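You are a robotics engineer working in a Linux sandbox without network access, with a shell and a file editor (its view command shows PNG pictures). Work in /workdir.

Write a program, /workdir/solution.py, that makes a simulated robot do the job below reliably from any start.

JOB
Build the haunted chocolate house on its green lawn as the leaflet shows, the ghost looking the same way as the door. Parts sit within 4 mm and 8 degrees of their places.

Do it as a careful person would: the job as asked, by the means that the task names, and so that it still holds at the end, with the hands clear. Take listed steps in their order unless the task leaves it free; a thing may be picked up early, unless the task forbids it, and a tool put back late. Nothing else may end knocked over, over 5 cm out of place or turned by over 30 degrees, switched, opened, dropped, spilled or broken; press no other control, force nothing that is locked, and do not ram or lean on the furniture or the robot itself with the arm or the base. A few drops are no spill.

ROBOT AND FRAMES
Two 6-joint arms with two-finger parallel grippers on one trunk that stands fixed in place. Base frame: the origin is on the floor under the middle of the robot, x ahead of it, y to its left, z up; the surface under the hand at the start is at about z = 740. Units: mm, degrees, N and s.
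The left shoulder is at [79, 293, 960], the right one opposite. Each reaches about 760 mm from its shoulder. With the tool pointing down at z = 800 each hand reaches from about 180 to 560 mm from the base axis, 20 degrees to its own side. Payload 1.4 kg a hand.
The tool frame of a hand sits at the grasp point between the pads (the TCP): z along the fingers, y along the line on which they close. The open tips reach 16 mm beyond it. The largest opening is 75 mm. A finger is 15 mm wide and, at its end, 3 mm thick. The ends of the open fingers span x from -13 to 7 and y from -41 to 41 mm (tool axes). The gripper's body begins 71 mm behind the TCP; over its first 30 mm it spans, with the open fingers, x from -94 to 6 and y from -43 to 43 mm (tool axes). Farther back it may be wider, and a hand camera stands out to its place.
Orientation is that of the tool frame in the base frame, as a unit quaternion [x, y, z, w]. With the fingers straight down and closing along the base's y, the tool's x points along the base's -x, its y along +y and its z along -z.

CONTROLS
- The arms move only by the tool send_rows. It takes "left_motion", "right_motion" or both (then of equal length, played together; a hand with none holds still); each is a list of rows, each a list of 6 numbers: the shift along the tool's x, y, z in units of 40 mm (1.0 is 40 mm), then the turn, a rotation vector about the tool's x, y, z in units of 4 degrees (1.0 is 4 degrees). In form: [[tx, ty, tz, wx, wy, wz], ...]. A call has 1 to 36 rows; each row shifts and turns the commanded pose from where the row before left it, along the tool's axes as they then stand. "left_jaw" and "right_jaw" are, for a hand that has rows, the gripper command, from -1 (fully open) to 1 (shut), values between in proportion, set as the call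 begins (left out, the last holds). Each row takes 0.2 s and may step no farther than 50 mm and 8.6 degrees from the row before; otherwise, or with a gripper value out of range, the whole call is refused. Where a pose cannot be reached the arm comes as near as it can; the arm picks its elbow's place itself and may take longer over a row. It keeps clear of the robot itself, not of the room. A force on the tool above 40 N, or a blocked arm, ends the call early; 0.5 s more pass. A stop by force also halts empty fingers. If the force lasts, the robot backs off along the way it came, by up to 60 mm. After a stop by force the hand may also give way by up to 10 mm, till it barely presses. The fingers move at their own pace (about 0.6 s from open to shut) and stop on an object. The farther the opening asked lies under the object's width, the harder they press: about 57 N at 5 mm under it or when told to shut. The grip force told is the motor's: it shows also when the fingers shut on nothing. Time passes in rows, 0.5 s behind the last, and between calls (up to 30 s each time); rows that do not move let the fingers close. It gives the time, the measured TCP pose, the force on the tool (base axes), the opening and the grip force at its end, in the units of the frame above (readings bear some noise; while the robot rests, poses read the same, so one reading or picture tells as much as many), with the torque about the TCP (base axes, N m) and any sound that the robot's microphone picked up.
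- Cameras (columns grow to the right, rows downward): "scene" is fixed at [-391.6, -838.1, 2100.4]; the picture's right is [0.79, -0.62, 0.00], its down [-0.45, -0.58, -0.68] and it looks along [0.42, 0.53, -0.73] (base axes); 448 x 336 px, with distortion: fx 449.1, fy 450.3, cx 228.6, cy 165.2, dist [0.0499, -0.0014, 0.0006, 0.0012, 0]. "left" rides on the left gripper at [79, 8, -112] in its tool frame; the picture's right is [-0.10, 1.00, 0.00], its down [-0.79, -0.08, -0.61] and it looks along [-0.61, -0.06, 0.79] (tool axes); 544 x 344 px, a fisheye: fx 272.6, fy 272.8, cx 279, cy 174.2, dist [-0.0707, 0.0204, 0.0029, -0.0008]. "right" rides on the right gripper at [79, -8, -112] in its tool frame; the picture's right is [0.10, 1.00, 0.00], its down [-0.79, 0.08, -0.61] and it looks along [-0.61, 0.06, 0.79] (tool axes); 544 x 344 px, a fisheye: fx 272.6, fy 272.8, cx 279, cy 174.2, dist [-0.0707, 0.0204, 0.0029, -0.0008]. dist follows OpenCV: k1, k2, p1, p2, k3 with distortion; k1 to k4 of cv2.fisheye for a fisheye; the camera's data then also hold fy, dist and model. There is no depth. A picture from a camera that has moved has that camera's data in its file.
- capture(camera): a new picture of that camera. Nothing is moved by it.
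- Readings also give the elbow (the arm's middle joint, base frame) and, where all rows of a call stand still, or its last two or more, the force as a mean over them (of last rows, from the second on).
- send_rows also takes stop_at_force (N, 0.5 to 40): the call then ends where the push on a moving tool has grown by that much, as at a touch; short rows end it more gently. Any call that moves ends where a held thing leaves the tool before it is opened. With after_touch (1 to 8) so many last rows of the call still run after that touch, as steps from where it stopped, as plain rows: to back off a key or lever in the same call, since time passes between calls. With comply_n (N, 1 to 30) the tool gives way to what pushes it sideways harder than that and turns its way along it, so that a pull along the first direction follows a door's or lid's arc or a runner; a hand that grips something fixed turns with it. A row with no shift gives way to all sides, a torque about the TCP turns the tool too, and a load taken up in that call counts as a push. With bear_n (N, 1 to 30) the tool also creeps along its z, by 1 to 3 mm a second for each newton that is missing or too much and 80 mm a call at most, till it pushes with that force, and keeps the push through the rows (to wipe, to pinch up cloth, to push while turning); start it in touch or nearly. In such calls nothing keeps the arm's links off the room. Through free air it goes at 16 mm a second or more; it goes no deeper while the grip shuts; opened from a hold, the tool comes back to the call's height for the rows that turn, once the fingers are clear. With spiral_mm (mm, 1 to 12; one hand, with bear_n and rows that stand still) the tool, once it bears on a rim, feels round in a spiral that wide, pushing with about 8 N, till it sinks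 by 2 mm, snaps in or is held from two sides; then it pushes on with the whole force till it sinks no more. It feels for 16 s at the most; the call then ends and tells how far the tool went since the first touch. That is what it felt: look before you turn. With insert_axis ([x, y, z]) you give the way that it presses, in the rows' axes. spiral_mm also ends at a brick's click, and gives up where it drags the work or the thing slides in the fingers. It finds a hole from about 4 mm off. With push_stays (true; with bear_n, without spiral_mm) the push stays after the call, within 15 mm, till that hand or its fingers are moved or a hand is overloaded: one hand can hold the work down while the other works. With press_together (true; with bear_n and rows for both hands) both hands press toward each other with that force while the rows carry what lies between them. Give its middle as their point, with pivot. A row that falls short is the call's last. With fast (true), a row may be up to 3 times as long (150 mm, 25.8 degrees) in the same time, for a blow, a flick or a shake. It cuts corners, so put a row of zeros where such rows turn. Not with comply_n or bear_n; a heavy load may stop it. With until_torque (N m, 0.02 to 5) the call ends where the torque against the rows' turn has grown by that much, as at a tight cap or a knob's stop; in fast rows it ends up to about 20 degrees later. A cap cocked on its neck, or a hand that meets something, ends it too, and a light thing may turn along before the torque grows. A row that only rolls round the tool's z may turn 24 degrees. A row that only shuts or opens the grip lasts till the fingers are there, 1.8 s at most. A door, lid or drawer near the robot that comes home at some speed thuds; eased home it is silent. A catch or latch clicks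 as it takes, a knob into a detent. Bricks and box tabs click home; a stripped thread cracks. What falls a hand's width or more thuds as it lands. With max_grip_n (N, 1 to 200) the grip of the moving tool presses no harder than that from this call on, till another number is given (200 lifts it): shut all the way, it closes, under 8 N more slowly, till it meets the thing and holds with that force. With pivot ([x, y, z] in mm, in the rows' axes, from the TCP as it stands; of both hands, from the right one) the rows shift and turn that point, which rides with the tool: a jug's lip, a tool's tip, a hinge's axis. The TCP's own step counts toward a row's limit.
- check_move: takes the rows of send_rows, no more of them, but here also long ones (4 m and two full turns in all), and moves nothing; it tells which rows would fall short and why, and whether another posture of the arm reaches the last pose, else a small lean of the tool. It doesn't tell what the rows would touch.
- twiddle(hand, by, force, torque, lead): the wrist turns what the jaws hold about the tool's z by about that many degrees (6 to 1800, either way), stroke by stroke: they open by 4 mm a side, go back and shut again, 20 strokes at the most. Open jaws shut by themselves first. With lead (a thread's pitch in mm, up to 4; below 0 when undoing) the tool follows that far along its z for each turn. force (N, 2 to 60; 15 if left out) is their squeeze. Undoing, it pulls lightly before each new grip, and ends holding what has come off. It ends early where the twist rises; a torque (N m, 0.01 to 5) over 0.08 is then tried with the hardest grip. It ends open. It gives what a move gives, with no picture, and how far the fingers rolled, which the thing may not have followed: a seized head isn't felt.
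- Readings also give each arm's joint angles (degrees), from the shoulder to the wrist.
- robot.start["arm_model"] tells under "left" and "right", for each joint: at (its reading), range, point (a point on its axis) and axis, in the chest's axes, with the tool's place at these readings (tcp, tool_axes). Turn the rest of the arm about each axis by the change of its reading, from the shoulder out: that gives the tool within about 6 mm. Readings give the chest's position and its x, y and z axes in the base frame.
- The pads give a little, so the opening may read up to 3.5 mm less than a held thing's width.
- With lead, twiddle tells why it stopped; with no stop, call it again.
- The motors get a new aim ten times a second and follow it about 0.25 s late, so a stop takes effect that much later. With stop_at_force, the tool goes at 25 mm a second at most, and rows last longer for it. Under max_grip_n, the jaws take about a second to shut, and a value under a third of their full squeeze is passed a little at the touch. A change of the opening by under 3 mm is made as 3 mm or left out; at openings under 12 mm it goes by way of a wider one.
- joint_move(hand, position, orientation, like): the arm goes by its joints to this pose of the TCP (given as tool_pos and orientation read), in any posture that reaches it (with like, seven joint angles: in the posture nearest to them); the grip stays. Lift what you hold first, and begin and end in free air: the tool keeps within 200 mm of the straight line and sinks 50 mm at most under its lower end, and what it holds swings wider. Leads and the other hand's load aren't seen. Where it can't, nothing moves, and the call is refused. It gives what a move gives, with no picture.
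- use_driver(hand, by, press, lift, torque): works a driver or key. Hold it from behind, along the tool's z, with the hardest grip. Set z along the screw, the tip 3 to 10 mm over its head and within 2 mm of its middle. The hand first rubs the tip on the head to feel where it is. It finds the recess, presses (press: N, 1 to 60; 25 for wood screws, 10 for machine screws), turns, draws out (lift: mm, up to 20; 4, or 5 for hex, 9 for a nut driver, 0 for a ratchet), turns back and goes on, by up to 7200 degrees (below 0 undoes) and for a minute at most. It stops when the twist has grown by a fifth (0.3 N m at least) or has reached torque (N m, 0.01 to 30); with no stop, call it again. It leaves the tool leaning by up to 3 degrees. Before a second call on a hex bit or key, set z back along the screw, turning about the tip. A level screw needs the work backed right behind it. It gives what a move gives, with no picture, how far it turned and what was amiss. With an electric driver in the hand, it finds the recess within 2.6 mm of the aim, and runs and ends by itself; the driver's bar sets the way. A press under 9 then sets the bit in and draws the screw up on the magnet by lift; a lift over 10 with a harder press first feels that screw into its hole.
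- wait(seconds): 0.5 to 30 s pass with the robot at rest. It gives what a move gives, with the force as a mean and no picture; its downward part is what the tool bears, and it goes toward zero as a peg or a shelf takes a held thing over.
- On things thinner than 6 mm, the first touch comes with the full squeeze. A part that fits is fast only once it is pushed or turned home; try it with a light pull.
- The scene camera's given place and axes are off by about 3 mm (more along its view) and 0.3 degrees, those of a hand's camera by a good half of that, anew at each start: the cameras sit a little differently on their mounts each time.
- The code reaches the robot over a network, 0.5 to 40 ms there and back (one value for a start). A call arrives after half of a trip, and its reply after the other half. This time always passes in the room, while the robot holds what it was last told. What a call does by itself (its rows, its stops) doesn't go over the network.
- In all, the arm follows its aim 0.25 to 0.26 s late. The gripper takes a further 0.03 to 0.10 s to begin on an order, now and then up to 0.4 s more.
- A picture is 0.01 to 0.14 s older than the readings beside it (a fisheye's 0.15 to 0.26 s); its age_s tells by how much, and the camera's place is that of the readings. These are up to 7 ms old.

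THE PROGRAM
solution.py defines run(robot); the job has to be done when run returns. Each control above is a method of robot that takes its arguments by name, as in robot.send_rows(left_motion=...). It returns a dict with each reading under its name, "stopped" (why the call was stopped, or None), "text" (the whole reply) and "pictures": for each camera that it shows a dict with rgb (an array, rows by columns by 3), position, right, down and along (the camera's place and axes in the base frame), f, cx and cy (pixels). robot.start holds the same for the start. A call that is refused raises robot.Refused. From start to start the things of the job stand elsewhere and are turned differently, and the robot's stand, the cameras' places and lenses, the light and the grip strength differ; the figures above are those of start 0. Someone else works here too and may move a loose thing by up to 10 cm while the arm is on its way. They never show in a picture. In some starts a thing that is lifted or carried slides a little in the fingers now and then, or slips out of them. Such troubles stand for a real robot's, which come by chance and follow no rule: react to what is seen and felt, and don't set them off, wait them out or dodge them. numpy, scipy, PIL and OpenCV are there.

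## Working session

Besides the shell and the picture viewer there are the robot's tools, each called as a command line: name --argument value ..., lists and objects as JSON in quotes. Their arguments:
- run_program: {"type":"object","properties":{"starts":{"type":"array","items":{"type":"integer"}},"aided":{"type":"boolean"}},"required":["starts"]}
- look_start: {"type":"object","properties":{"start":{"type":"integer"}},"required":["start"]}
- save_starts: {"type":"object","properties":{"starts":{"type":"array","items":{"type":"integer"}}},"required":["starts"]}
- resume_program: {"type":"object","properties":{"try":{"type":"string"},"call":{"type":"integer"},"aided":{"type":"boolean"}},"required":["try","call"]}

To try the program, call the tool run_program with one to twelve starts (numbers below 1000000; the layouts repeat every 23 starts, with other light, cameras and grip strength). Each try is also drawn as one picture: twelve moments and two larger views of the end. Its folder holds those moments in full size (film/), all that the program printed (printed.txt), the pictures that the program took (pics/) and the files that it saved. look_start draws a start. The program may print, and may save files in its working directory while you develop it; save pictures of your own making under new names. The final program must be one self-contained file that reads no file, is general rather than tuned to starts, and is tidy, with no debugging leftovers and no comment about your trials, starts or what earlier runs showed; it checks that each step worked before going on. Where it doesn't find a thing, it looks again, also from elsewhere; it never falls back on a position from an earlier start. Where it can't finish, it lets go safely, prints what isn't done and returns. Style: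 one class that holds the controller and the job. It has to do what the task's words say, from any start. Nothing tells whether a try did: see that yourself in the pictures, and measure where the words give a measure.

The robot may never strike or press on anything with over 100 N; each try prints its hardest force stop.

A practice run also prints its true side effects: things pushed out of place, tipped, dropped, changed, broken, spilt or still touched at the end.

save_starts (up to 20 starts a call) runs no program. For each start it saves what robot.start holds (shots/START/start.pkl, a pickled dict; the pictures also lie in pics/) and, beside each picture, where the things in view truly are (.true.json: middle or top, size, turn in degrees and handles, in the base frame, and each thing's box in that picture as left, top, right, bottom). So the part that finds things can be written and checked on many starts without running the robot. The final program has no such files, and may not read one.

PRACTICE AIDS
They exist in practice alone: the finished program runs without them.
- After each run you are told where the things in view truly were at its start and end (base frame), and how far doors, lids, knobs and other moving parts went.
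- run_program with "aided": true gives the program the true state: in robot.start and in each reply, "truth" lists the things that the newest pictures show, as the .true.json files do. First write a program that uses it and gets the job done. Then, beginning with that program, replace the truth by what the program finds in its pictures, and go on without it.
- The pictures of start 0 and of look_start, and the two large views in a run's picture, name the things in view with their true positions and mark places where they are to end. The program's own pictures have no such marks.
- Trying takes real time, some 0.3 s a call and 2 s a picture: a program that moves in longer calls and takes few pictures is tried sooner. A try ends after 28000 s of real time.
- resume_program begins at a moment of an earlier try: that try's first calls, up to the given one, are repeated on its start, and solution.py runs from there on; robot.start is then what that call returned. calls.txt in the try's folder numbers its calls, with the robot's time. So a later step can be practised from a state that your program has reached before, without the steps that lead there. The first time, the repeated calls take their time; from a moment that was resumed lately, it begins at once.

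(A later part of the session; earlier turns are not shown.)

```bash
cd /workdir && sed -n 140,470p src/p2.py
```

```text
        sunk = points[points[:, 2] < points[:, 2].min() + WEB_DEPTH]
        tool[:3, 3] = -(sunk[:, 0].min() + sunk[:, 0].max()) / 2, 0, -sunk[:, 2].max()
    for point, headings, width, spare, cost in GRASPS.get(kind, ()):
        for heading, (lean, tool) in itertools.product(headings, zip(LEANS, tools)):
            grasps.append(Record(point=point, pose=shift(*point) @ turn(Z, heading) @ tool, width=width, spare=spare,
                                 cost=cost + (lean / 35) ** 2 + (lean / 62) ** 8 + 9 * (kind in TRAYS and lean > 0),
                                 failures=0, pinch=False, sink=0))
    return grasps


class Builder:
    """Finds the parts, moves the arms and builds the house."""

    def __init__(self, robot):
        self.robot = robot
        self.reply = robot.start
        self.frames = []
        self.covariance = np.zeros((0, 0))
        self.arms = {hand: self.add_arm(hand) for hand in SIDE}
        self.watcher, self.resting, self.edge = None, True, 340.0
        self.things = []
        self.lawn, self.block, self.leaflet, self.tips = map(self.add_thing, (*TRAYS, 'leaflet', 'fingertips'))
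        for kind, x, y in RACK:
            self.add_thing(kind, self.block, shift(x, y, 8), spread(0.4, 0.4, 0.1, 0.4, 0.1, 0.3))
        for kind in LOOSE:
            self.add_thing(kind)
        self.parts, self.block_home = [], None
        for kind, spot in STEPS:
            part = next(thing for thing in self.things if thing.kind == kind and thing.spot is None)
            part.base, part.spot = self.parts[-1] if kind == 'spire' else self.lawn, spot
            self.parts.append(part)

    # ------------------------------------------------------------ what is known: a tree of uncertain frames

    def add_frame(self, parent, pose, covariance, **more):
        size = len(self.covariance)
        frame = Record(parent=parent, pose=pose, span=slice(size, size + 6), arm=None)
        vars(frame).update(more)
        self.covariance = np.pad(self.covariance, (0, 6))
        self.covariance[frame.span, frame.span] = covariance
        self.frames.append(frame)
        return frame

    def add_arm(self, hand):
        """An arm with its errors. At the start they leave the tool's place as it is read."""
        tool = self.read_tool(hand)
        arm = Record(hand=hand, command=tool, joints=arm_joints(hand, tool), offsets=np.zeros(6), held=None, grasp=None,
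                     gap=self.reply[hand + '_finger_gap'], table=np.array([5.0, 0.26, -0.45], np.float32), parked=False)
        arm.mount = between(tool, self.camera_pose(self.reply['pictures'][hand]))
        arm.mount[:3, 3] = CAMERA_PLACE * [1, SIDE[hand], 1]
        arm.base = self.add_frame(None, np.eye(4), spread(3.5, 3.5, 3, 0.3, 0.7, 0.3))
        arm.chain = self.add_frame(arm.base, np.eye(4), spread(0.6, 1, 0.6, 3.2, 1.8, 1.8), arm=arm)
        arm.flange = self.add_frame(arm.chain, shift(1, 0, -3), spread(2.5, 2.5, 3.5, 0.4, 0.4, 0.4))
        arm.tool = self.add_frame(arm.flange, np.eye(4), spread(*DRIFT))
        arm.camera = self.add_frame(arm.tool, arm.mount, spread(1.4, 1.4, 1.8, 0.17, 0.17, 0.17))
        pose, rates = self.relative(None, arm.chain)
        change, first = np.eye(len(self.covariance)), arm.base.span.start
        change[first:first + 3, first + 3:] = -pose[:3, :3] @ rates[:3, first + 3:]
        self.covariance = change @ self.covariance @ change.T
        return arm

    def add_thing(self, kind, parent=None, pose=None, covariance=0.0):
        thing = self.add_frame(parent, pose, covariance, kind=kind, number=len(self.things), shape=MODELS[kind],
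                               support=0.0, shown=0, missed=False, dropped=None, origin=None, attempts=0, misses=0, doubt=1.0,
                               face=np.zeros(len(FACINGS)), grasps=list_grasps(kind), base=None, spot=None)
        self.things.append(thing)
        return thing

    def read_tool(self, hand):
        pose = shift(*self.reply[hand + '_tool_pos'])
        pose[:3, :3] = Rotation.from_quat(self.reply[hand + '_orientation']).as_matrix()
        return pose

    @staticmethod
    def camera_pose(picture):
        pose = shift(*picture['position'])
        pose[:3, :3] = Rotation.from_matrix(np.array([picture[k] for k in ('right', 'down', 'along')]).T).as_matrix()
        return pose

    def locate(self, frame):
        """A frame's pose in the room, and the small step in the room's axes that each error gives it."""
        if frame is None:
            return np.eye(4), np.zeros((6, len(self.covariance)))
        pose, rates = self.locate(frame.parent)
        if frame.arm:
            arm = frame.arm
            *joints, pose = pose @ np.array(arm_frames(arm.hand, arm.joints + arm.offsets))
            rates[:, frame.span] = np.transpose([adjoint(joint)[:, 3 + axis] for joint, axis in zip(joints, JOINT_AXES)])
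            rates[:, frame.span] *= joint_signs(arm.hand)
        else:
            pose = pose @ frame.pose
            rates[:, frame.span] = adjoint(pose)
        return pose, rates

    def place(self, frame):
        if frame is None:
            return np.eye(4)
        own = arm_frames(frame.arm.hand, frame.arm.joints + frame.arm.offsets)[-1] if frame.arm else frame.pose
        return self.place(frame.parent) @ own

    def relative(self, base, frame):
        """A frame's pose in another, and the small step in its own axes that each error gives it."""
        (base_pose, base_rates), (pose, rates) = self.locate(base), self.locate(frame)
        return between(base_pose, pose), adjoint(np.linalg.inv(pose)) @ (rates - base_rates)

    def known(self, frame):
        return frame is None or (frame.pose is not None and self.known(frame.parent))

    def family(self, thing):
        return [thing] + [member for child in self.things if child.parent is thing for member in self.family(child)]

    def correct(self, errors):
        for frame in self.frames:
            if frame.arm:
                frame.arm.offsets = frame.arm.offsets + errors[frame.span]
            elif frame.pose is not None and errors[frame.span].any():
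                frame.pose = frame.pose @ as_pose(errors[frame.span])

    def remember(self):
        return ([(frame.parent, frame.pose) for frame in self.frames], [arm.offsets for arm in self.arms.values()],
                self.covariance.copy())

    def restore(self, memory):
        for frame, (parent, pose) in zip(self.frames, memory[0]):
            frame.parent, frame.pose = parent, pose
        for arm, offsets in zip(self.arms.values(), memory[1]):
            arm.offsets = offsets
        self.covariance = memory[2].copy()

    def loosen(self, frame, covariance):
        self.covariance[frame.span, frame.span] += covariance

    def renew(self, frame, kept, covariance):
        """Keeps a part of a frame's error, given as a matrix, and adds a new one."""
        self.covariance[frame.span] = kept @ self.covariance[frame.span]
        self.covariance[:, frame.span] = self.covariance[:, frame.span] @ kept.T
        self.loosen(frame, covariance)

    def reset(self, frame, parent, pose, covariance):
        frame.parent, frame.pose = parent, pose
        self.renew(frame, np.zeros((6, 6)), covariance)

    def hand_over(self, thing, parent):
        """Makes a thing move with another frame from now on."""
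        thing.pose, rates = self.relative(parent, thing)
        thing.parent = parent
        change = np.eye(len(self.covariance))
        change[thing.span] = rates
        self.covariance = change @ self.covariance @ change.T

    def follow(self, arm, joints):
        """Takes new joint readings. The part of the arm's error that holds for one posture fades as the arm moves.

        Even a short move takes up the play of the joints that bear no weight.
        """
        moved, arm.joints = length(joints - arm.joints), joints
        swing, *_, tool = arm_frames(arm.hand, joints)
        aside, play = np.r_[swing[:3, 1] @ tool[:3, :3], 0, 0, 0], 0.3 * (1 - np.exp(-moved))
        kept = np.exp(-moved / 60) * (np.eye(6) - play * (np.outer(aside, aside) + np.diag([0, 0, 0, 1, 1, 1])))
        arm.tool.pose = as_pose(kept @ as_step(arm.tool.pose))
        self.renew(arm.tool, kept, spread(*DRIFT) - kept @ spread(*DRIFT) @ kept)

    def take_readings(self, reply):
        self.reply = reply
        for arm in self.arms.values():
            arm.gap = reply[arm.hand + '_finger_gap']
            self.follow(arm, arm_joints(arm.hand, self.read_tool(arm.hand)))

    def body(self, arm, joints):
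        """An arm in a posture, as models with their poses."""
        frames = arm.base.pose @ np.array(arm_frames(arm.hand, joints + arm.offsets))
        frames[-1] = self.tool_at(arm, joints)
        return [(shape, frames[k]) for k, shape in LINKS.items()] + [(gripper(round(arm.gap)), frames[-1])]

    # ------------------------------------------------------------ seeing

    def make_view(self, arm, picture):
        """A picture with the odds of each colour, and the parts of the robot that may hide something in it."""
        other, camera = self.arms[OTHER[arm.hand]], self.place(arm.camera)
        screens = [(gripper(round(arm.gap)), self.place(arm.tool)), (ROBOT_TRUNK, np.eye(4)), *self.body(other, other.joints)]
        rgb = picture['rgb'].astype(np.float32)
        view = Record(arm=arm, joints=arm.joints, lens=picture, rgb=rgb,
                      screens=[(shape, between(camera, pose)) for shape, pose in screens])
        shade = shades(cv2.GaussianBlur(rgb, (0, 0), 0.8))
        view.table = self.table_shade(view, shade)
        shade -= view.table
        odds = np.stack([likeness(shade, colour) ** 7 / COLOUR_VOLUME[colour] for colour in COLOUR.values()])
        view.odds = odds / (odds.sum(0) + 2.0)
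        return view

    def table_shade(self, view, shade):
        """The commonest light wooden shade where the table should show; it gives the picture's exposure and cast."""
        height, width = shade.shape[:2]
        pixels = np.stack(np.meshgrid(np.arange(4, width, 8), np.arange(4, height, 8)), -1).reshape(-1, 2)
        rays, camera = to_rays(view.lens, pixels), self.place(view.arm.camera)
        heading = rays @ camera[:3, :3].T
        spots = camera[:3, 3] + heading * ((TABLE - camera[2, 3]) / np.minimum(heading[:, 2], -0.01))[:, None]
        values = shade[pixels[:, 1], pixels[:, 0]]
        bare = ((np.abs(spots[:, 0] - 450) < 250) & (np.abs(spots[:, 1]) < 650) & (rays[:, 2] > 0.55)
                & np.isinf(self.cast(view, rays)[0]) & (values[:, 1] > 0.05) & (values[:, 2] < -0.25) & (values[:, 0] > 4.3))
        if bare.sum() >= 20:
            values = values[bare]
            alike = length((values[:, None, 1:] - values[:, 1:]) / (0.03, 0.05)) < 1
            values = values[alike[alike.sum(1).argmax()]]
            view.arm.table = np.r_[np.percentile(values[:, 0], 70), values[:, 1:].mean(0)].astype(np.float32)
        return view.arm.table

    def cast(self, view, rays):
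        """The depth, the colour and the number of the thing that each ray meets first (-1: none, or the robot)."""
        camera = self.place(view.arm.camera)
        depth = np.min([first_hits(shape, pose, rays)[0] for shape, pose in view.screens], 0)
        colour, owner = np.where(np.isinf(depth), -1, COLOUR['black']), np.full(len(rays), -1)
        for number, thing in enumerate(self.things):
            if self.known(thing):
                reach, piece = first_hits(thing.shape, between(camera, self.place(thing)), rays)
                nearer = reach < depth
                depth[nearer], colour[nearer], owner[nearer] = reach[nearer], thing.shape.colours[piece[nearer]], number
        return depth, colour, owner

    @staticmethod
    def framed(view, pixels):
        inside = ((pixels > 5) & (pixels < np.array(view.rgb.shape[1::-1]) - 6)).all(-1)
        return inside & (length(pixels - (view.lens['cx'], view.lens['cy'])) < 268)

    def outline(self, view, things, spacing=4.0):
        """The points where the picture should show a border between two colours on these things."""
        camera, parts = self.place(view.arm.camera), []
        for thing in things:
            pose = between(camera, self.place(thing))
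            points, pixels, normals, piece, crease = contour(thing.shape, pose, view.lens, spacing / (1 + 0.6 * self.in_hand(thing)))
            wall = ((pixels - to_pixels(view.lens, apply(pose, points - [0, 0, 10]))) * normals).sum(1)
            inner = np.where((thing.kind == 'tower') & at_tower_windows(points), COLOUR['wood'], thing.shape.colours[piece])
            parts.append((np.full(len(points), thing.number), points, pixels, normals, crease, wall, inner,
                          length(apply(pose, points))))
        owner, points, pixels, normals, crease, wall, inner, depth = map(np.concatenate, zip(*parts))
        framed = self.framed(view, pixels) & (inner != COLOUR['wood'])
        framed &= (owner != self.lawn.number) | (points[:, 2] > 1)  # the side of the lawn's plate mirrors the table
        framed &= (inner != COLOUR['hole']) | (wall < 0.3) | (wall > 2.5)  # a sliver of a hole's wall blurs its rim
        line = Record(owner=owner, crease=crease, points=points, pixels=pixels, normals=normals, inner=inner, depth=depth)
        line = self.select(line, framed)
        probes = line.pixels + np.array([-2.0, 0.7, 2.5])[:, None, None] * line.normals
        depth, colour, owner = (values.reshape(3, -1) for values in self.cast(view, to_rays(view.lens, probes.reshape(-1, 2))))
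        line.outer = np.where(colour[2] == COLOUR['wood'], -1, colour[2])
        own = (owner[0] == line.owner) & (colour[0] == line.inner)
        free = ((colour[1:] != line.inner) & ((depth[1:] > line.depth - 3) | (owner[1:] == line.owner))).all(0)
        free = np.where(line.crease, (owner[2] == line.owner) & (np.abs(depth[1] - line.depth) < 3), free)
        alike = (line.inner == COLOUR['grey']) & (line.outer == COLOUR['hole'])
        return self.select(line, own & free & ~alike & (colour[1] == colour[2]) & (colour[2] != COLOUR['black']))

    @staticmethod
    def select(line, chosen):
        return Record(**{name: values[chosen] for name, values in vars(line).items()})

    def members(self, view, line):
        """For each thing on an outline: the thing, its points' places in the outline, its pose and its error rates."""
        for number in np.unique(line.owner):
            thing = self.things[number]
            yield (thing, line.owner == number, *self.relative(view.arm.camera, thing))

    def align(self, view, line):
        """Searches the likely errors, the most telling first, for those that lay an outline on its colours.

        Returns them with the match (up to 1).
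        """
        line = self.select(line, np.unique(np.linspace(0, len(line.owner) - 1, 120).astype(int)))
        rates = np.zeros((len(line.owner), 2, len(self.covariance)))
        for _, own, pose, errors in self.members(view, line):
            rates[own] = pixel_rates(view.lens, pose, line.points[own]) @ errors
        across = (rates * line.normals[..., None]).sum(1)
        sizes, shapes = np.linalg.eigh(across @ self.covariance @ across.T)
        sizes, shapes = np.sqrt(np.maximum(sizes[:-7:-1], 1e-9)), shapes[:, :-7:-1]
        modes = self.covariance @ across.T @ shapes / sizes
        moves, sizes = rates @ modes, sizes / np.sqrt(len(shapes))
        hollow = line.inner == COLOUR['hole']
        colour, normals = np.where(hollow, line.outer, line.inner), np.where(hollow[:, None], -line.normals, line.normals)
        height, width = view.rgb.shape[:2]

        def match(amounts, apart):
            pixels = line.pixels + np.einsum('pak,nk->npa', moves, amounts)
            total = 0
            for offset in (-apart, -apart / 2, apart / 2, apart):
                column, row = np.moveaxis(np.rint(pixels + offset * normals).astype(int), -1, 0)
                total = total - np.sign(offset) * view.odds[colour, row.clip(0, height - 1), column.clip(0, width - 1)]
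            return total.mean(1) / 2 - 0.006 * (amounts ** 2).sum(1)

        amounts = np.zeros(len(sizes))
        rough = float(np.clip(1.5 * sizes[2], 3, 10))
        for pair, apart, span in (([0, 1], rough, 3.3), ([2, 3], rough, 3.0), ([0, 1], 4, 1.0), ([4, 5], 3, 3.0),
                                  ([2, 3], 3, 1.0), ([0, 1], 3, 0.3)):
            counts = np.minimum(span * sizes[pair] / (apart / 3), 22).astype(int)
            trials = np.tile(amounts, ((2 * counts + 1).prod(), 1))
            trials[:, pair] += list(itertools.product(*(np.linspace(-span, span, 2 * n + 1) * (n > 0) for n in counts)))
            amounts = trials[match(trials, apart).argmax()]
        return modes @ amounts, match(amounts[None], 3)[0]

    def fit(self, view, things, by_colour=True):
        """Updates everything with the edges of these things. Returns the share of their outline that was met."""
        for thing in things:
            thing.support, thing.shown = 0.0, 0
        line = self.outline(view, things)
        if len(line.owner) < 10:
            return 0.0
        size = len(self.covariance)
        errors = self.align(view, line)[0] if by_colour else np.zeros(size)
        self.correct(errors)
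        for reach in (6, 3, 2):
            line = self.outline(view, things)
            if len(line.owner) < 10:
                return 0.0
            misses, quality = find_edges(view, line.pixels, line.normals, line.inner, line.outer, reach)
            members = []
            for thing, own, pose, rates in self.members(view, line):
                across = (pixel_rates(view.lens, pose, line.points[own]) * line.normals[own, :, None]).sum(1)
                nearer = across[:, :3] @ (np.linalg.inv(pose)[:3, 3] - thing.shape.middle) * (thing.kind not in TRAYS)
                members.append((thing, own, across, rates, np.c_[across, np.ones(len(across)), nearer] * OUTLINE_ERROR))
            left, change = misses.copy(), np.zeros(size)
            for tolerance in (reach / 2, reach / 3, reach / 5):
                weights = np.where(quality > 0.08, quality, 0) / (1 + (left / tolerance) ** 2) ** 2 / 0.35 ** 2
                information, pull = np.zeros((size, size)), np.zeros(size)
                for _, own, across, rates, biases in members:
                    weighted, common = across.T * weights[own], biases.T * weights[own]
                    weighted -= weighted @ biases @ np.linalg.solve(np.eye(len(common)) + common @ biases, common)
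                    information += rates.T @ weighted @ across @ rates
                    pull += rates.T @ weighted @ misses[own]
                after = np.linalg.solve(np.eye(size) + self.covariance @ information, self.covariance)
                change = after @ (pull + information @ errors) - errors
                for _, own, across, rates, _ in members:
                    left[own] = misses[own] - across @ rates @ change
            self.correct(change)
            errors = errors + change
        self.covariance = (after + after.T) / 2
```

View /tmp/lk.png

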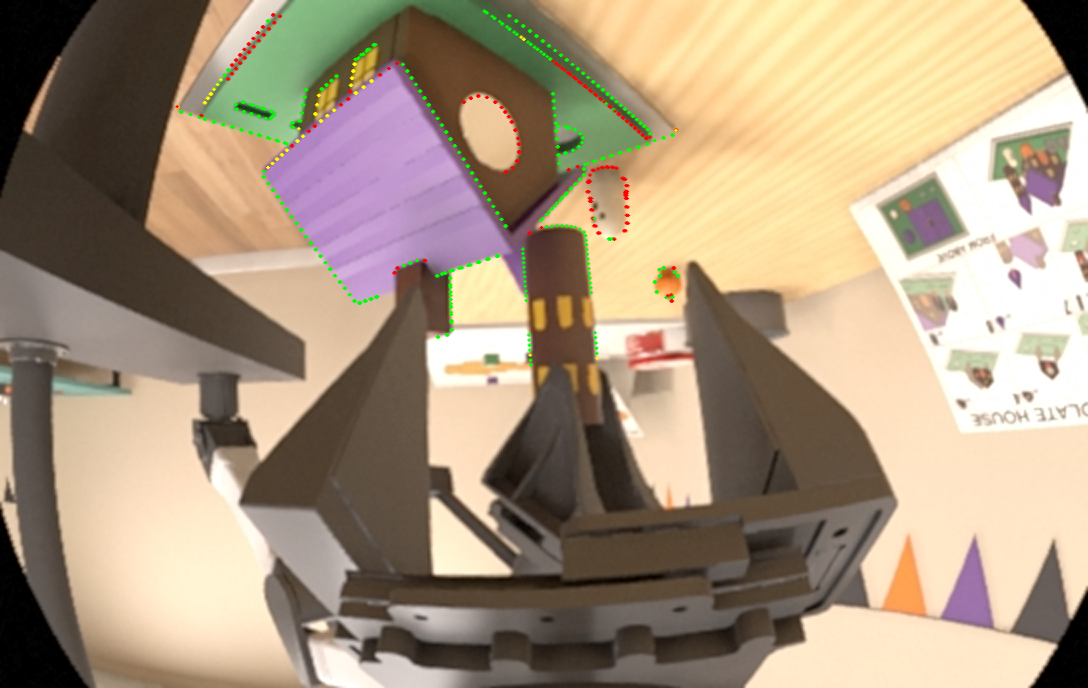

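```bash
cd /workdir && sed -n 470,482p src/p2.py; grep -n "def try_fit" -A14 src/p2.py; cat rp.py
```

```text
        self.covariance = (after + after.T) / 2
        met = (quality > 0.12) & (np.abs(left) < 1.0)
        for thing, own, *_ in members:
            thing.support, thing.shown = met[own].mean(), own.sum()
        view.fits = getattr(view, 'fits', []) + [(line, misses, quality, left)]
        return met.mean()

    def try_fit(self, view, thing, enough):
        """Fits a thing and all that it carries; keeps the result only if enough of the outline is met."""
        memory = self.remember()
        support = self.fit(view, self.family(thing))
        if support < enough:
            self.restore(memory)
477:    def try_fit(self, view, thing, enough):
478-        """Fits a thing and all that it carries; keeps the result only if enough of the outline is met."""
479-        memory = self.remember()
480-        support = self.fit(view, self.family(thing))
481-        if support < enough:
482-            self.restore(memory)
483-        return support
484-
485-    def calibrate(self, view):
486-        """Finds how the camera sits on its hand from the open fingertips in its picture."""
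487-        without_tips = Record(**dict(vars(view), screens=[(dark(gripper_bodies(OPEN, 2.0)[:-2]), view.screens[0][1])]))
488-        self.reset(self.tips, view.arm.tool, np.eye(4), spread(0.7, 0.2, 0.7, 0.3, 0.3, 0.3))
489-        self.try_fit(without_tips, self.tips, 0.5)
490-        self.reset(self.tips, None, None, 0.0)
491-
# replay the estimation of insertions: rp.py KIND4 RUN...   env MODE
from lk import *
import re
Dev.say=lambda *a:None
H={'side':32,'moon':59,'door':59,'tomb':22,'towe':59,'spir':32,'ghos':29,'pump':23}
class RR:
    Refused=ValueError
    def __init__(s,run):
        s.start=pickle.load(open('shots/19/start.pkl','rb'));s.log={c[0]:c for c in pickle.load(open(f'runs/{run}/calls.pkl','rb'))}
        caps=[n for n,c in s.log.items() if c[1]=='capture'];s.files=dict(zip(caps,pics(run)[-len(caps):]))
    def capture(s,camera):
        s.n+=1;c=s.log[s.n];assert c[2]['camera']==camera
        d=json.load(open(s.files[s.n][:-4]+'.json'));d['rgb']=np.array(Image.open(s.files[s.n]).convert('RGB'))
        return dict(c[3],pictures={camera:d})
kind=sys.argv[1];E=[]
for run in sys.argv[2:]:
    r=RR(run)
    for ck in sorted(glob.glob(f'runs/{run}/ck*_watch.pkl')):
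        b=Dev(Proxy(r));b.resume(ck);b.checkpoint=lambda t:None;b.look=lambda a,trusting=False:Builder.look(b,a,trusting)
        arm=b.holder();th=arm.held
        if th.kind[:4]!=kind: continue
        if th.kind[:4]==kind and len(E)>int(os.environ.get('MAX',999)): continue
        r.n=b.robot.n;b.robot=r;base=th.base;b.watcher=b.arms[OTHER[arm.hand]];out=[];count=0;first=True
        while count<int(os.environ.get('N',14)):
            c=r.log.get(r.n+1)
            if not c: break
            if c[1]=='capture':
                want=[b.watcher.hand,arm.hand] if b.watcher else [arm.hand]
                if [r.log[r.n+1+k][2].get('camera') for k in range(len(want))]!=want: break
                if first and os.environ.get('J'): b.loosen(th,b.slack(th))
                b.resting=True;b.look_holding(arm);count+=1;first=False
                T=r.log[r.n][3]['truth'];ts=sorted([t for t in T if kind in t['name']],key=lambda t:length(t['centre']-b.place(th)[:3,3]-[0,0,H[kind]]))
                la=[t for t in T if 'lawn' in t['name']]
                if ts and la:
                    est=apply(between(b.lawn.pose,b.place(th)),np.array([0,0,H[kind]]))[0]
                    tr=apply(np.linalg.inv(shift(*la[0]['centre'][:2],TABLE)@turn(Z,la[0]['yaw'])),np.array(ts[0]['centre'],float))[0]
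                    out.append(est-tr)
            else:
                r.n+=1
                if not first and c[1]=='send_rows' and (arm.hand+'_motion' not in c[2] or arm.hand+'_jaw' in c[2] or len(c[2][arm.hand+'_motion'])>20): break
                b.take_readings(c[3])
                if not first and c[1]=='send_rows' and len(c[2][arm.hand+'_motion']) in (13,10):
                    b.loosen(arm.tool,spread(*JOLT*float(os.environ.get('J',0))));b.nudged(base)
        out=np.array(out)
        if len(out): E+=list(out);print(run[4:],os.path.basename(ck)[2:5],'y',out[:,1].round(0).astype(int),'z',out[:,2].round(0).astype(int),'tilt %.1f'%as_step(th.pose@arm.grasp.pose)[4],flush=True)
E=np.array(E);print('rms',np.sqrt((E**2).mean(0)).round(2),'>2:',(abs(E)>2).mean(0).round(2),len(E))
```

```bash
cd /workdir && export OMP_NUM_THREADS=1 OPENBLAS_NUM_THREADS=1 && TR=1 python3 zo.py 110 028_start67:315,322,326 2>&1| tail -3 | cut -c1-200; TR=1 python3 zo.py 110 028_start67:322,326,350 | cut -c1-200; grep -n "at_tower_windows" -A6 src/p1.py | head -20; grep -n "'tower':" -A2 src/p1.py; python3 - <<'E'
import pickle
for c in pickle.load(open('runs/028_start67/calls.pkl','rb')):
    if 314<=c[0]<=360 and c[1]=='capture':
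        print(c[0],[(t['centre'],t['tilt']) for t in c[3].get('truth',[]) if 'tower' in t['name']], end=' ')
    elif 314<=c[0]<=353 and c[1]=='wait': print('\n',c[0],c[3]['right_tool_pos'],end=' ')
E
```

```text
    b,arm=load(run,n);b.resting=True;th=b.holder().held;seat=lambda:as_step(between(b.place(b.aim[0])@b.aim[1],b.place(th)))
                                        ^^^^^^^^^^^^^^^
AttributeError: 'NoneType' object has no attribute 'held'
293:def at_tower_windows(points):
294-    return np.abs(points[:, 2:] - (51, 91)).min(1) < 10
295-
296-
297-GABLE = (plate([(55, 9.5), (55, 68), (0, 118)]), 'brown'), tab(40)
298-MODELS = {
299-    'lawn': model(
--
337:    colours[(kind == 'tower') & at_tower_windows(points)] = COLOUR['yellow']
338-    bare = ~covers[:, :shape.bodies].any(1)
339-    return points[bare].astype(np.float32), normals[bare].astype(np.float32), colours[bare]
340-
341-
342-def first_hits(shape, pose, rays):
343-    """How far rays from the origin run till they meet a model at a pose, and the piece that they meet."""
314:    'tower': model((lathe([(19.9, 0), (19.9, 118)]), 'brown')),
315-    'spire': model((lathe([(22.8, 9), (22.8, 19), (1.6, 64.5)]), 'purple'), peg(13.5, 'purple', 9)),
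316-    'ghost': model((lathe([(16.8, 9.5), (15, 20)]), 'cream'),

 314 [400.7, -364.7, 842.9] 315 [([397.0, -365.0, 799.0], 0)] 
 320 [463.9, 107.2, 929.1] 321 [([463.0, 99.0, 884.0], 0)] 322 [([463.0, 99.0, 884.0], 0)] 
 324 [459.1, 97.6, 864.9] 325 [([461.0, 93.0, 819.0], 7)] 326 [([461.0, 93.0, 819.0], 7)] 
 328 [460.6, 99.9, 865.9] 329 [([464.0, 96.0, 820.0], 8)] 330 [([464.0, 96.0, 820.0], 8)] 
 332 [461.0, 102.3, 877.3] 333 [([464.0, 95.0, 832.0], 4)] 334 [([464.0, 95.0, 832.0], 4)] 
 336 [458.8, 103.1, 875.9] 337 [([461.0, 95.0, 831.0], 2)] 338 [([461.0, 95.0, 831.0], 2)] 
 340 [458.0, 101.2, 873.1] 341 [([459.0, 93.0, 828.0], 2)] 342 [([459.0, 93.0, 828.0], 2)] 
 344 [458.5, 100.6, 863.8] 345 [([461.0, 96.0, 818.0], 6)] 346 [([461.0, 96.0, 818.0], 6)] 
 348 [468.3, 108.7, 857.9] 349 [([465.0, 99.0, 814.0], 4)] 350 [([465.0, 99.0, 814.0], 4)] 355 [([520.0, 164.0, 770.0], 101)] 359 [([520.0, 164.0, 770.0], 101)] Traceback (most recent call last):
  File "/workdir/zo.py", line 9, in <module>
    s0=seat();view=Builder.look(b,arm,trusting=arm is not b.watcher and bool(os.environ.get('TR')));print(n,s0,seat(),th.support,th.shown)
  File "/workdir/zo.py", line 8, in <lambda>
    b,arm=load(run,n);b.resting=True;th=b.holder().held;seat=lambda:as_step(between(b.place(b.aim[0])@b.aim[1],b.place(th)))
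                                                                                            ~~~~~^^^
TypeError: 'NoneType' object is not subscriptable
```

View /tmp/m.png

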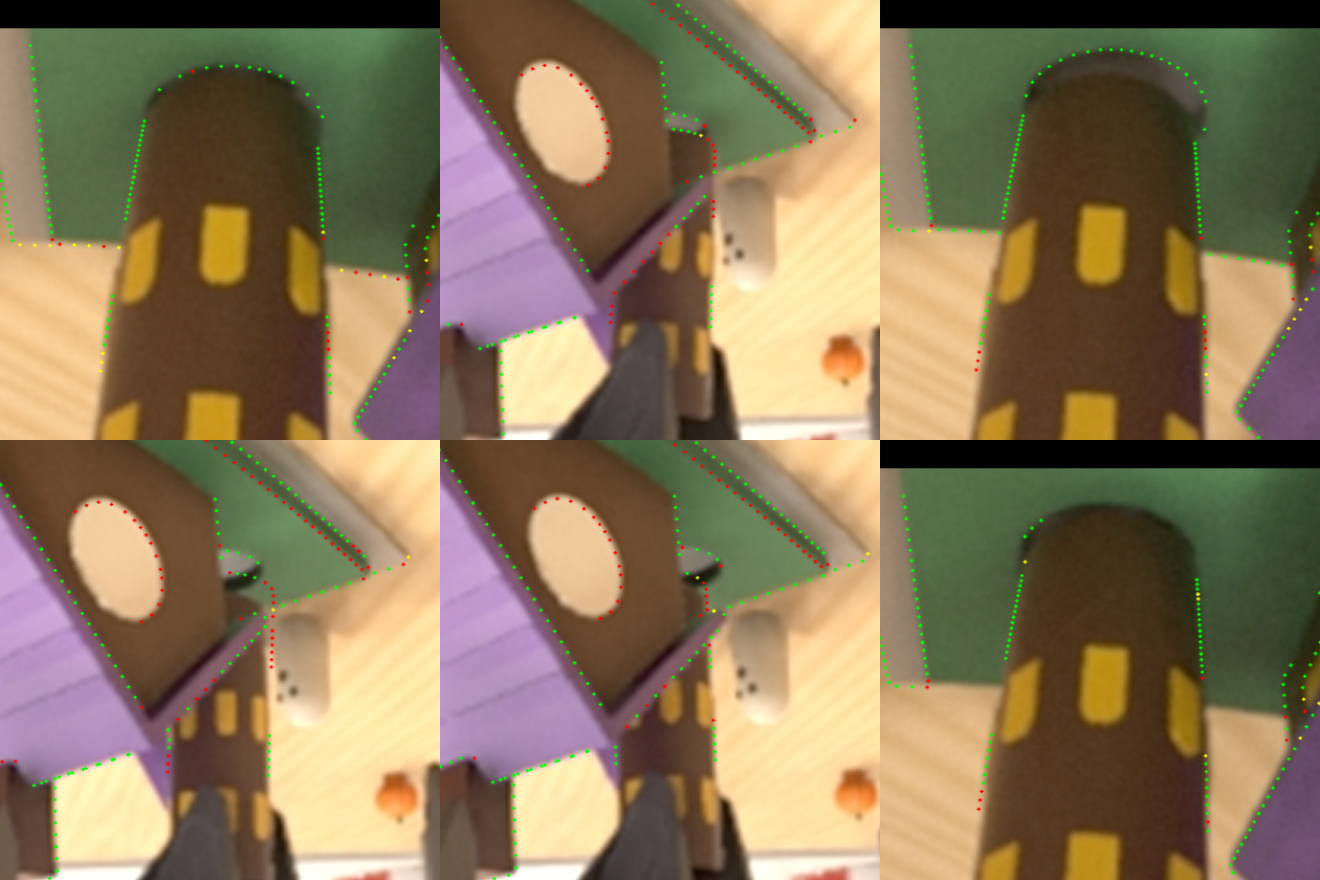

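```bash
cd /workdir && export OMP_NUM_THREADS=1 OPENBLAS_NUM_THREADS=1 && cat > a.py <<'E'
from lk import *
Dev.say=lambda *a:None
b,arm=load('028_start67',322);b.resting=True;th=arm.held
print(as_step(th.pose@arm.grasp.pose),np.sqrt(np.diag(b.covariance)[th.span]),as_step(between(arm.mount,arm.camera.pose)),np.sqrt(np.diag(b.covariance)[arm.camera.span]))
view=Builder.look(b,arm,True);print(th.support,as_step(th.pose@arm.grasp.pose),as_step(between(arm.mount,arm.camera.pose)))
view.fits=[f for f in view.fits if th.number in f[0].owner][-1:]
l,m,q,left=view.fits[0]
for p,a,c,d in list(zip(l.points,m,q,left))[::5]: print(p.round(0),'%.1f %.2f %.1f'%(a,c,d),end='; ')
cv2.imwrite('/tmp/m.png',draw(view,3)[:750,500:1200])
E
python3 a.py
```

```text
[ 0.4 -0.  -2.7  0.1  0.8  0. ] [1.5 1.9 2.  0.9 0.6 0.7] [ 0.5 -0.8 -0.9  0.   0.   0. ] [0.5 0.8 1.1 0.2 0.2 0.2]
0.4666666666666667 [ 0.1  0.1 -3.7 -0.2  0.5  0.2] [ 0.5 -0.8 -0.9  0.   0.  -0. ]
[-16. -12.   0.] -1.0 0.66 -0.9; [ -8. -18.   0.] -0.6 0.56 -0.5; [ -1. -20.   0.] -0.7 0.52 -0.5; [-16.  12.  78.] 1.2 0.35 1.1; [-16.  12.  68.] -1.3 0.00 -1.4; [-16.  12.  38.] -1.3 0.07 -1.4; [-16.  12.  29.] -1.2 0.00 -1.3; [-16.  12.  19.] -0.8 0.20 -1.0; [-16.  12.   9.] -0.8 0.19 -1.0; [-19.   5.   0.] -1.0 0.27 -1.1; [ 12. -16.  76.] -1.0 0.48 -0.9; [ 12. -16.  66.] -0.8 0.59 -0.8; [ 12. -16.  36.] -1.0 0.08 -0.8; [ 12. -16.  27.] -1.0 0.63 -0.8; [ 12. -16.  17.] -1.1 0.56 -0.9; [ 12. -16.   7.] -1.0 0.54 -0.8; [-17. -10.   0.] -0.7 0.76 -0.6; [-20.  -1.   0.] -1.0 0.43 -1.0; [  3. -20.   0.] -0.6 0.46 -0.4; [ 19.  -4. 118.] -1.9 0.00 -2.0; [ 20.   2. 118.] -2.0 0.00 -2.1; [ 12.  16. 118.] -1.0 0.37 -1.1; [ 11.  17. 118.] -1.6 0.00 -1.7; [ 19.   7. 118.] -2.3 0.00 -2.4; 
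```

View /tmp/m.png

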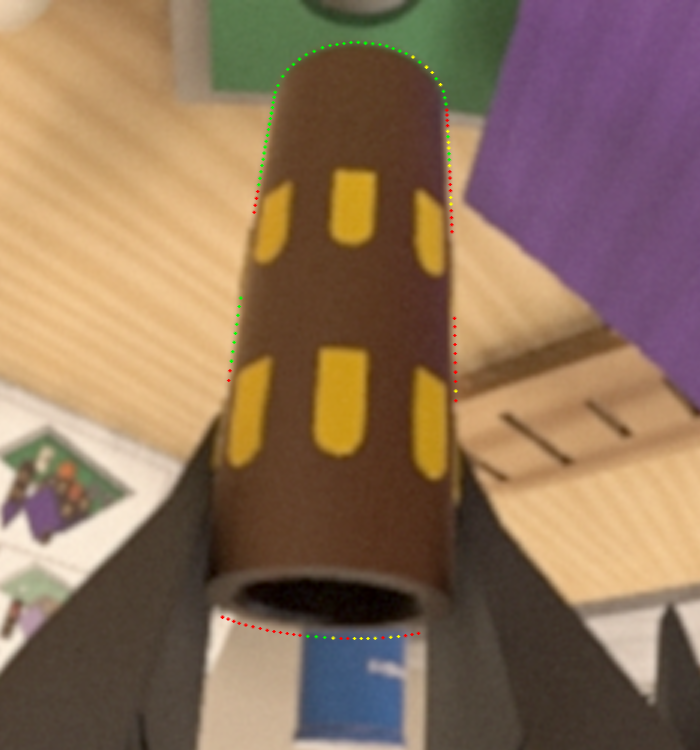

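```bash
cd /workdir && sed -n '/^def find_edges/,/^def /p' src/p1.py; sed -n '/^def shades/,/^def /p' src/p1.py; ls runs/028_start67/ck*_watch.pkl | wc -l
```

```text
def find_edges(view, pixels, normals, inner, outer, reach):
    """Searches along the normals for the step from the inner to the outer colour (-1: any other).

    Returns how far out it lies and how well it shows, from 0 to 1.
    """
    offsets = np.arange(-reach - 2, reach + 2.1, 0.5)
    line = pixels[:, None] + offsets[:, None] * normals[:, None]
    across = (normals[:, ::-1] * [1, -1])[:, None]
    rgb = sum(sample(view.rgb, line + side * across) for side in (-1, 0, 1)) / 3
    shade = shades(rgb) - view.table
    inside, outside = shade[:, :-8], shade[:, 8:]
    step = (shade[:, 2:-6] - shade[:, 6:-2]) / CONTRAST
    fits_inside, fits_outside = (np.max([likeness(side - tint, colour[:, None]) for tint in TINTS], 0)
                                 for side, colour in ((inside, inner), (outside, outer)))
    fits_outside = np.where(outer[:, None] >= 0, fits_outside ** 2, 1 - 0.8 * likeness(outside, inner[:, None]) ** 3)
    strength = np.maximum((step * unit((inside - outside) / CONTRAST)).sum(-1), 0)
    peak = np.zeros(strength.shape, bool)
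    peak[:, 1:-1] = (strength[:, 1:-1] >= strength[:, :-2]) & (strength[:, 1:-1] > strength[:, 2:])
    quality = peak * fits_inside ** 2 * fits_outside * strength ** 2 / (strength ** 2 + 1.0)
    best = (quality * np.exp(-0.4 * (offsets[4:-4] / reach) ** 2)).argmax(1)
    rows = np.arange(len(best))
    window = rgb[rows[:, None], best[:, None] + np.arange(9)]
    direction = (step[rows, best] / CONTRAST) @ TO_SHADES.T / (window.mean(1) + 6)
    slope = np.maximum(-np.diff((window * direction[:, None]).sum(-1)), 0) ** 2 + 1e-12
    return offsets[best + 4] + slope @ np.arange(-1.75, 2, 0.5) / slope.sum(1), quality[rows, best]


# ---------------------------------------------------------------- clearances

def skin(corners, spacing):
def shades(rgb):
    return np.log(rgb + 6.0) @ TO_SHADES


def likeness(shade, colour):
7
```

```bash
cd /workdir && export OMP_NUM_THREADS=1 OPENBLAS_NUM_THREADS=1 && cat > a.py <<'E'
from ed import F
F('p2').cut("""                information, pull = np.zeros((size, size)), np.zeros(size)
""","""            self.correct(change)
""","""                information, pull, shared = np.zeros((size, size)), np.zeros(size), np.zeros((len(left), len(left)))
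                for _, own, across, rates, biases in members:
                    common = biases.T * weights[own]
                    share = biases @ np.linalg.solve(np.eye(len(common)) + common @ biases, common)
                    weighted, shared[np.ix_(own, own)] = across.T * weights[own] @ (np.eye(len(share)) - share), share
                    information += rates.T @ weighted @ across @ rates
                    pull += rates.T @ weighted @ misses[own]
                after = np.linalg.solve(np.eye(size) + self.covariance @ information, self.covariance)
                change = after @ (pull + information @ errors) - errors
                for _, own, across, rates, _ in members:
                    left[own] = misses[own] - across @ rates @ change
                left -= (shared @ left).clip(-BC, BC)
""")
F('p2').sub("def spread(","BC=float(__import__('os').environ.get('BC',0.7))\n\n\ndef spread(")
E
cat ed.py; python3 a.py; sed -n '/left, change = misses.copy/,/return met.mean/p' src/p2.py
```

```text
class F:
    def __init__(s,name): s.f=f'/workdir/src/{name}.py' if '.' not in name else name;s.p=open(s.f).read()
    def sub(s,a,b):
        assert s.p.count(a)==1,(a,s.p.count(a));s.p=s.p.replace(a,b);open(s.f,'w').write(s.p);return s
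    def cut(s,a,b,new):
        i=s.p.index(a);j=s.p.index(b,i);s.p=s.p[:i]+new+s.p[j:];open(s.f,'w').write(s.p);return s
            left, change = misses.copy(), np.zeros(size)
            for tolerance in (reach / 2, reach / 3, reach / 5):
                weights = np.where(quality > 0.08, quality, 0) / (1 + (left / tolerance) ** 2) ** 2 / 0.35 ** 2
                information, pull, shared = np.zeros((size, size)), np.zeros(size), np.zeros((len(left), len(left)))
                for _, own, across, rates, biases in members:
                    common = biases.T * weights[own]
                    share = biases @ np.linalg.solve(np.eye(len(common)) + common @ biases, common)
                    weighted, shared[np.ix_(own, own)] = across.T * weights[own] @ (np.eye(len(share)) - share), share
                    information += rates.T @ weighted @ across @ rates
                    pull += rates.T @ weighted @ misses[own]
                after = np.linalg.solve(np.eye(size) + self.covariance @ information, self.covariance)
                change = after @ (pull + information @ errors) - errors
                for _, own, across, rates, _ in members:
                    left[own] = misses[own] - across @ rates @ change
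                left -= (shared @ left).clip(-BC, BC)
            self.correct(change)
            errors = errors + change
        self.covariance = (after + after.T) / 2
        met = (quality > 0.12) & (np.abs(left) < 1.0)
        for thing, own, *_ in members:
            thing.support, thing.shown = met[own].mean(), own.sum()
        view.fits = getattr(view, 'fits', []) + [(line, misses, quality, left)]
        return met.mean()
```

```bash
cd /workdir && export OMP_NUM_THREADS=1 OPENBLAS_NUM_THREADS=1 && R=$(cd runs; ls -d 028_* 027_*); (BC=0 N=8 python3 rp.py towe $R > /tmp/o0.txt 2>&1 &  sleep 3; BC=0.7 N=8 python3 rp.py towe $R > /tmp/o1.txt 2>&1; wait); paste -d'\n' /tmp/o0.txt /tmp/o1.txt | sed -E 's/ +/ /g; s/start//' | cut -c1-110
```

```text
36 267 y [1 1 1 2 2 2 1 1] z [1 0 1 0 1 1 1 1] tilt 0.5
36 267 y [1 1 1 2 2 2 1 1] z [1 0 1 1 1 1 1 2] tilt 0.3
37 294 y [-1 0 0 0 0 0 -1 0] z [0 1 0 0 1 0 0 0] tilt 0.4
37 294 y [-1 0 -1 0 0 0 -1 0] z [0 1 0 0 1 1 0 0] tilt 0.4
38 213 y [0 0 0 0] z [2 1 1 1] tilt 0.1
38 213 y [0 2 1 1] z [ 2 -4 -3 -1] tilt 0.8
39 399 y [0 0 1 1 1 1 1 0] z [1 1 0 1 1 0 0 1] tilt 0.5
39 399 y [0 0 1 1 1 1 0 0] z [1 1 0 1 1 0 1 1] tilt 0.7
40 412 y [1 0 0 1 1 1 0 0] z [1 0 1 0 0 1 0 1] tilt -0.4
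40 412 y [1 1 0 1 1 1 0 0] z [1 0 1 0 1 1 1 1] tilt -0.3
41 290 y [ 0 1 -2 0 0 0 1 0] z [2 2 0 1 2 1 0 0] tilt -0.0
41 290 y [0 1 0 0 0 0 1 0] z [2 2 1 1 1 1 0 0] tilt 0.3
43 266 y [0 1 0 0 0 0 0 0] z [1 1 0 0 0 1 0 0] tilt 0.1
43 266 y [0 0 0 0 0 0 0 0] z [1 1 1 0 1 1 0 0] tilt 0.2
44 310 y [ 0 -2 -2 0 0 1 -1 2] z [1 1 0 2 2 3 3 3] tilt 11.1
44 310 y [ 1 -2 -2 0 0 0 -1 0] z [1 1 0 1 1 2 1 2] tilt 11.1
45 254 y [0 0 0 0 1] z [1 1 1 1 1] tilt 1.0
45 254 y [0 0 0 0 1] z [1 1 1 1 1] tilt 1.1
46 283 y [ 0 -1 0 0 0 -1 0 0] z [1 1 0 0 0 0 1 1] tilt -0.7
46 283 y [ 0 -1 0 0 0 -1 0 0] z [1 1 1 0 1 0 1 1] tilt -0.7
88 243 y [-2 -2 -1 -1] z [1 1 1 1] tilt -0.0
88 243 y [-1 -1 -1 -1] z [1 0 1 1] tilt -0.1
47 307 y [0 0 0 0 0] z [2 1 1 1 1] tilt -0.1
47 307 y [0 0 1 0 0] z [2 0 0 0 1] tilt 0.1
48 286 y [-2] z [32] tilt 0.9
48 286 y [-1] z [32] tilt 0.9
48 295 y [-12] z [29] tilt 0.9
48 295 y [-12] z [29] tilt 0.9
48 379 y [-1 -1 -1 0] z [1 0 0 1] tilt 1.2
48 379 y [-1 -1 -1 -3] z [1 0 0 1] tilt -1.1
49 279 y [0 0 0 0 0 0 1 1] z [ 1 -1 0 1 0 0 0 0] tilt 0.2
49 279 y [0 0 0 0 0 0 1 0] z [1 0 0 1 0 1 0 0] tilt 0.2
50 233 y [ 0 -1 0 0 0] z [1 0 0 0 1] tilt 1.4
50 233 y [ 0 -1 0 0 0] z [1 0 0 0 1] tilt 1.6
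51 323 y [0 1 1 0 0 0] z [1 0 0 0 0 0] tilt 0.8
51 323 y [0 1 1 0 0 0] z [ 1 0 0 0 -1 1] tilt -0.1
52 310 y [0 0 0 0 0 1 0 0] z [1 1 1 1 1 1 1 1] tilt 1.7
52 310 y [ 0 -1 0 0 0 0 0 0] z [1 1 1 1 1 1 1 1] tilt 1.7
53 241 y [ 0 0 0 -1 -1 -1 -1 -1] z [1 0 1 0 1 0 0 1] tilt 0.7
53 241 y [ 0 -1 0 -1 -1 -1 -1 -1] z [1 0 1 0 1 1 0 1] tilt 0.8
54 264 y [1 1 0 0 1] z [1 1 1 1 0] tilt -0.4
54 264 y [1 1 0 0 1] z [0 0 0 0 1] tilt -0.1
59 296 y [1 1 1 1 1 1 1 1] z [0 0 1 1 1 1 0 1] tilt 0.0
59 296 y [1 1 0 0 1 1 1 1] z [0 0 1 1 1 1 1 1] tilt 0.3
60 303 y [2 1 1 1 1 1 1 1] z [1 0 1 1 1 1 1 0] tilt 0.5
60 303 y [2 1 1 1 1 1 1 0] z [1 1 1 1 1 1 1 0] tilt 1.4
67 318 y [0 0 2 4 3 0 2 1] z [ 2 1 -10 -9 -9 -5 -10 -10] tilt -3.1
67 318 y [0 0 2 5 4 0 2 1] z [ 1 1 -10 -11 -11 -5 -10 -10] tilt -3.0
rms [0.5 1.3 4. ] >2: [0. 0. 0.1] 152
rms [0.6 1.4 4.1] >2: [0. 0. 0.1] 152
```

```bash
cd /workdir && export OMP_NUM_THREADS=1 OPENBLAS_NUM_THREADS=1 && cat > a.py <<'E'
from ed import F
F('p3').sub("enough = max(0.6, support + 0.12)","enough = max(SL if thing is view.arm.held else 0.6, support + 0.12)")
F('p2').sub("BC=float(","SL=float(__import__('os').environ.get('SL',0.8))\nBC=float(")
E
python3 a.py; cat > rpa.sh <<'E'
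#!/bin/bash
# rpa.sh TAG : replay all kinds
cd /workdir; R=$(cd runs; ls -d ${RUNS:-028_* 027_*})
for k in ${KINDS:-side moon door tomb towe spir ghos pump}; do N=${N:-8} python3 rp.py $k $R | sed "s/^/$k /"; done > /tmp/rp_$1.txt 2>&1
E
chmod +x rpa.sh; cat > rpc.py <<'E'
# compare replays: rpc.py TAG TAG..
import sys,re,numpy as np
D=[]
for t in sys.argv[1:]:
    d={}
    for l in open(f'/tmp/rp_{t}.txt'):
        m=re.match(r'(\w+) start(\d+) (\d+) y \[(.*?)\] z \[(.*?)\]',l)
        if m: d[m.group(1,2,3)]=np.array([m.group(4).split(),m.group(5).split()],int)
    D.append(d)
keys=[k for k in D[0] if all(k in d for d in D) and min(abs(d[k]).max() for d in D)<15]
for kind in dict.fromkeys(k[0] for k in keys):
    print(kind,[(np.sqrt((np.hstack([d[k] for k in keys if k[0]==kind])**2).mean(1)).round(2).tolist(),sum(abs(d[k]).max()>2 for k in keys if k[0]==kind).item()) for d in D],sum(k[0]==kind for k in keys))
for k in keys:
    m=[int(abs(d[k]).max()) for d in D]
    if max(m)>3: print(*k,m,end='; ')
E
(BC=0 SL=0.6 ./rpa.sh base & sleep 5; BC=0.7 SL=0.8 ./rpa.sh b7s8; wait) ; python3 rpc.py base b7s8
```

```text
Still running in the background as job /tmp/bash_jobs.1000/357d78d64b5d (pid 15822).
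```

```bash
cat /tmp/bash_jobs.1000/357d78d64b5d/stdout | cut -c1-1500; tail -3 /tmp/bash_jobs.1000/357d78d64b5d/stderr; cd /workdir; cat res.sh; sed -n '/^def hand_room/,/^def /p' src/p1.py; grep -n "^ROBOT_TRUNK\|^BACK_CORNERS\|^DROP\|^HAND\b\|^HAND =" -A3 src/p1.py | cut -c1-170
```

```text
side [([0.72, 0.86], 1), ([0.74, 0.83], 0)] 49
moon [([0.6, 1.12], 0), ([0.58, 1.12], 0)] 23
door [([0.51, 0.63], 0), ([0.56, 0.61], 0)] 23
tomb [([0.67, 1.03], 5), ([0.62, 0.87], 3)] 43
towe [([0.94, 2.04], 2), ([0.82, 0.99], 2)] 22
spir [([0.78, 0.74], 0), ([0.76, 0.7], 0)] 20
ghos [([0.66, 1.26], 2), ([0.64, 1.24], 2)] 20
pump [([0.72, 1.13], 1), ([0.75, 0.99], 0)] 19
tomb 41 431 [4, 1]; tomb 47 428 [4, 3]; tomb 48 451 [4, 2]; towe 38 213 [2, 4]; towe 67 318 [10, 1]; ghos 40 625 [4, 2]; 
#!/bin/bash
# ./res.sh RUN CKNAME [python statement run after resuming]
cd /workdir; ls runs/$1/$2* | head -3
f=$(ls /workdir/runs/$1/$2* | head -1)
printf 'def main(b):\n    b.resume("%s")\n    %s\n    b.build()\n' "$f" "${3:-pass}" > /tmp/xres.py
./build.sh dev /tmp/xres.py && python3 -c "import ast;ast.parse(open('solution.py').read())"
def hand_room(tools, gap, obstacles, load=NO_LOAD, floor=True):
    """The room that the table and the obstacles leave about a hand and its load at each of these poses."""
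    points = apply(tools, np.vstack([HAND[:, :3] + HAND[:, 4:] * [0, gap / 2, 0], load]))
    room = np.minimum(distances(obstacles, points), points[..., 2] - TABLE * floor)
    return (room - np.r_[HAND[:, 3], np.zeros(len(load))]).min(-1)


def rim(shape):
439:HAND = hand_balls()
440-HAND_BACK = HAND[HAND[:, 3] > 0]
441-SKINS = {kind: np.vstack([skin(corners, 10) for corners, _ in shape.pieces[:shape.bodies]])
442-         for kind, shape in MODELS.items() if kind != 'leaflet'}
--
444:ROBOT_TRUNK = dark([box((-80, 165), (-440, 440), (795, 868)), box((-80, -12), (-35, 35), (868, 1400)),
445-                    *(lathe([(52, 868), (52, 1020)], 60, y, 8) for y in (-300, 300))])
446-LEAFLET_SPACE = dark([np.vstack([plate([(250, 0)], -100, 130), plate([(250, 270)], 92, 130)])])
447-UNSEEN_SPACE = dark([box((150, 900), (-700, 800), (TABLE, 875))])
--
449:DROP = dark([box((-400, 0), (-700, 800), (TABLE - 200, TABLE + 200))])
450:BACK_CORNERS = dark([box((495, 800), (-800, -385), (TABLE, 835)), box((500, 800), (560, 900), (TABLE, 905))])
451-# The upper arm, the forearm, the wrist and the back of the hand, by the numbers of their frames.
452-LINKS = {1: dark([box((-50, 50), (-55, 55), (-40, 300))]), 2: dark([box((-45, 290), (-50, 50), (-45, 105))]),
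453-         3: dark([box((-45, 80), (-45, 45), (-120, 40))]),
```

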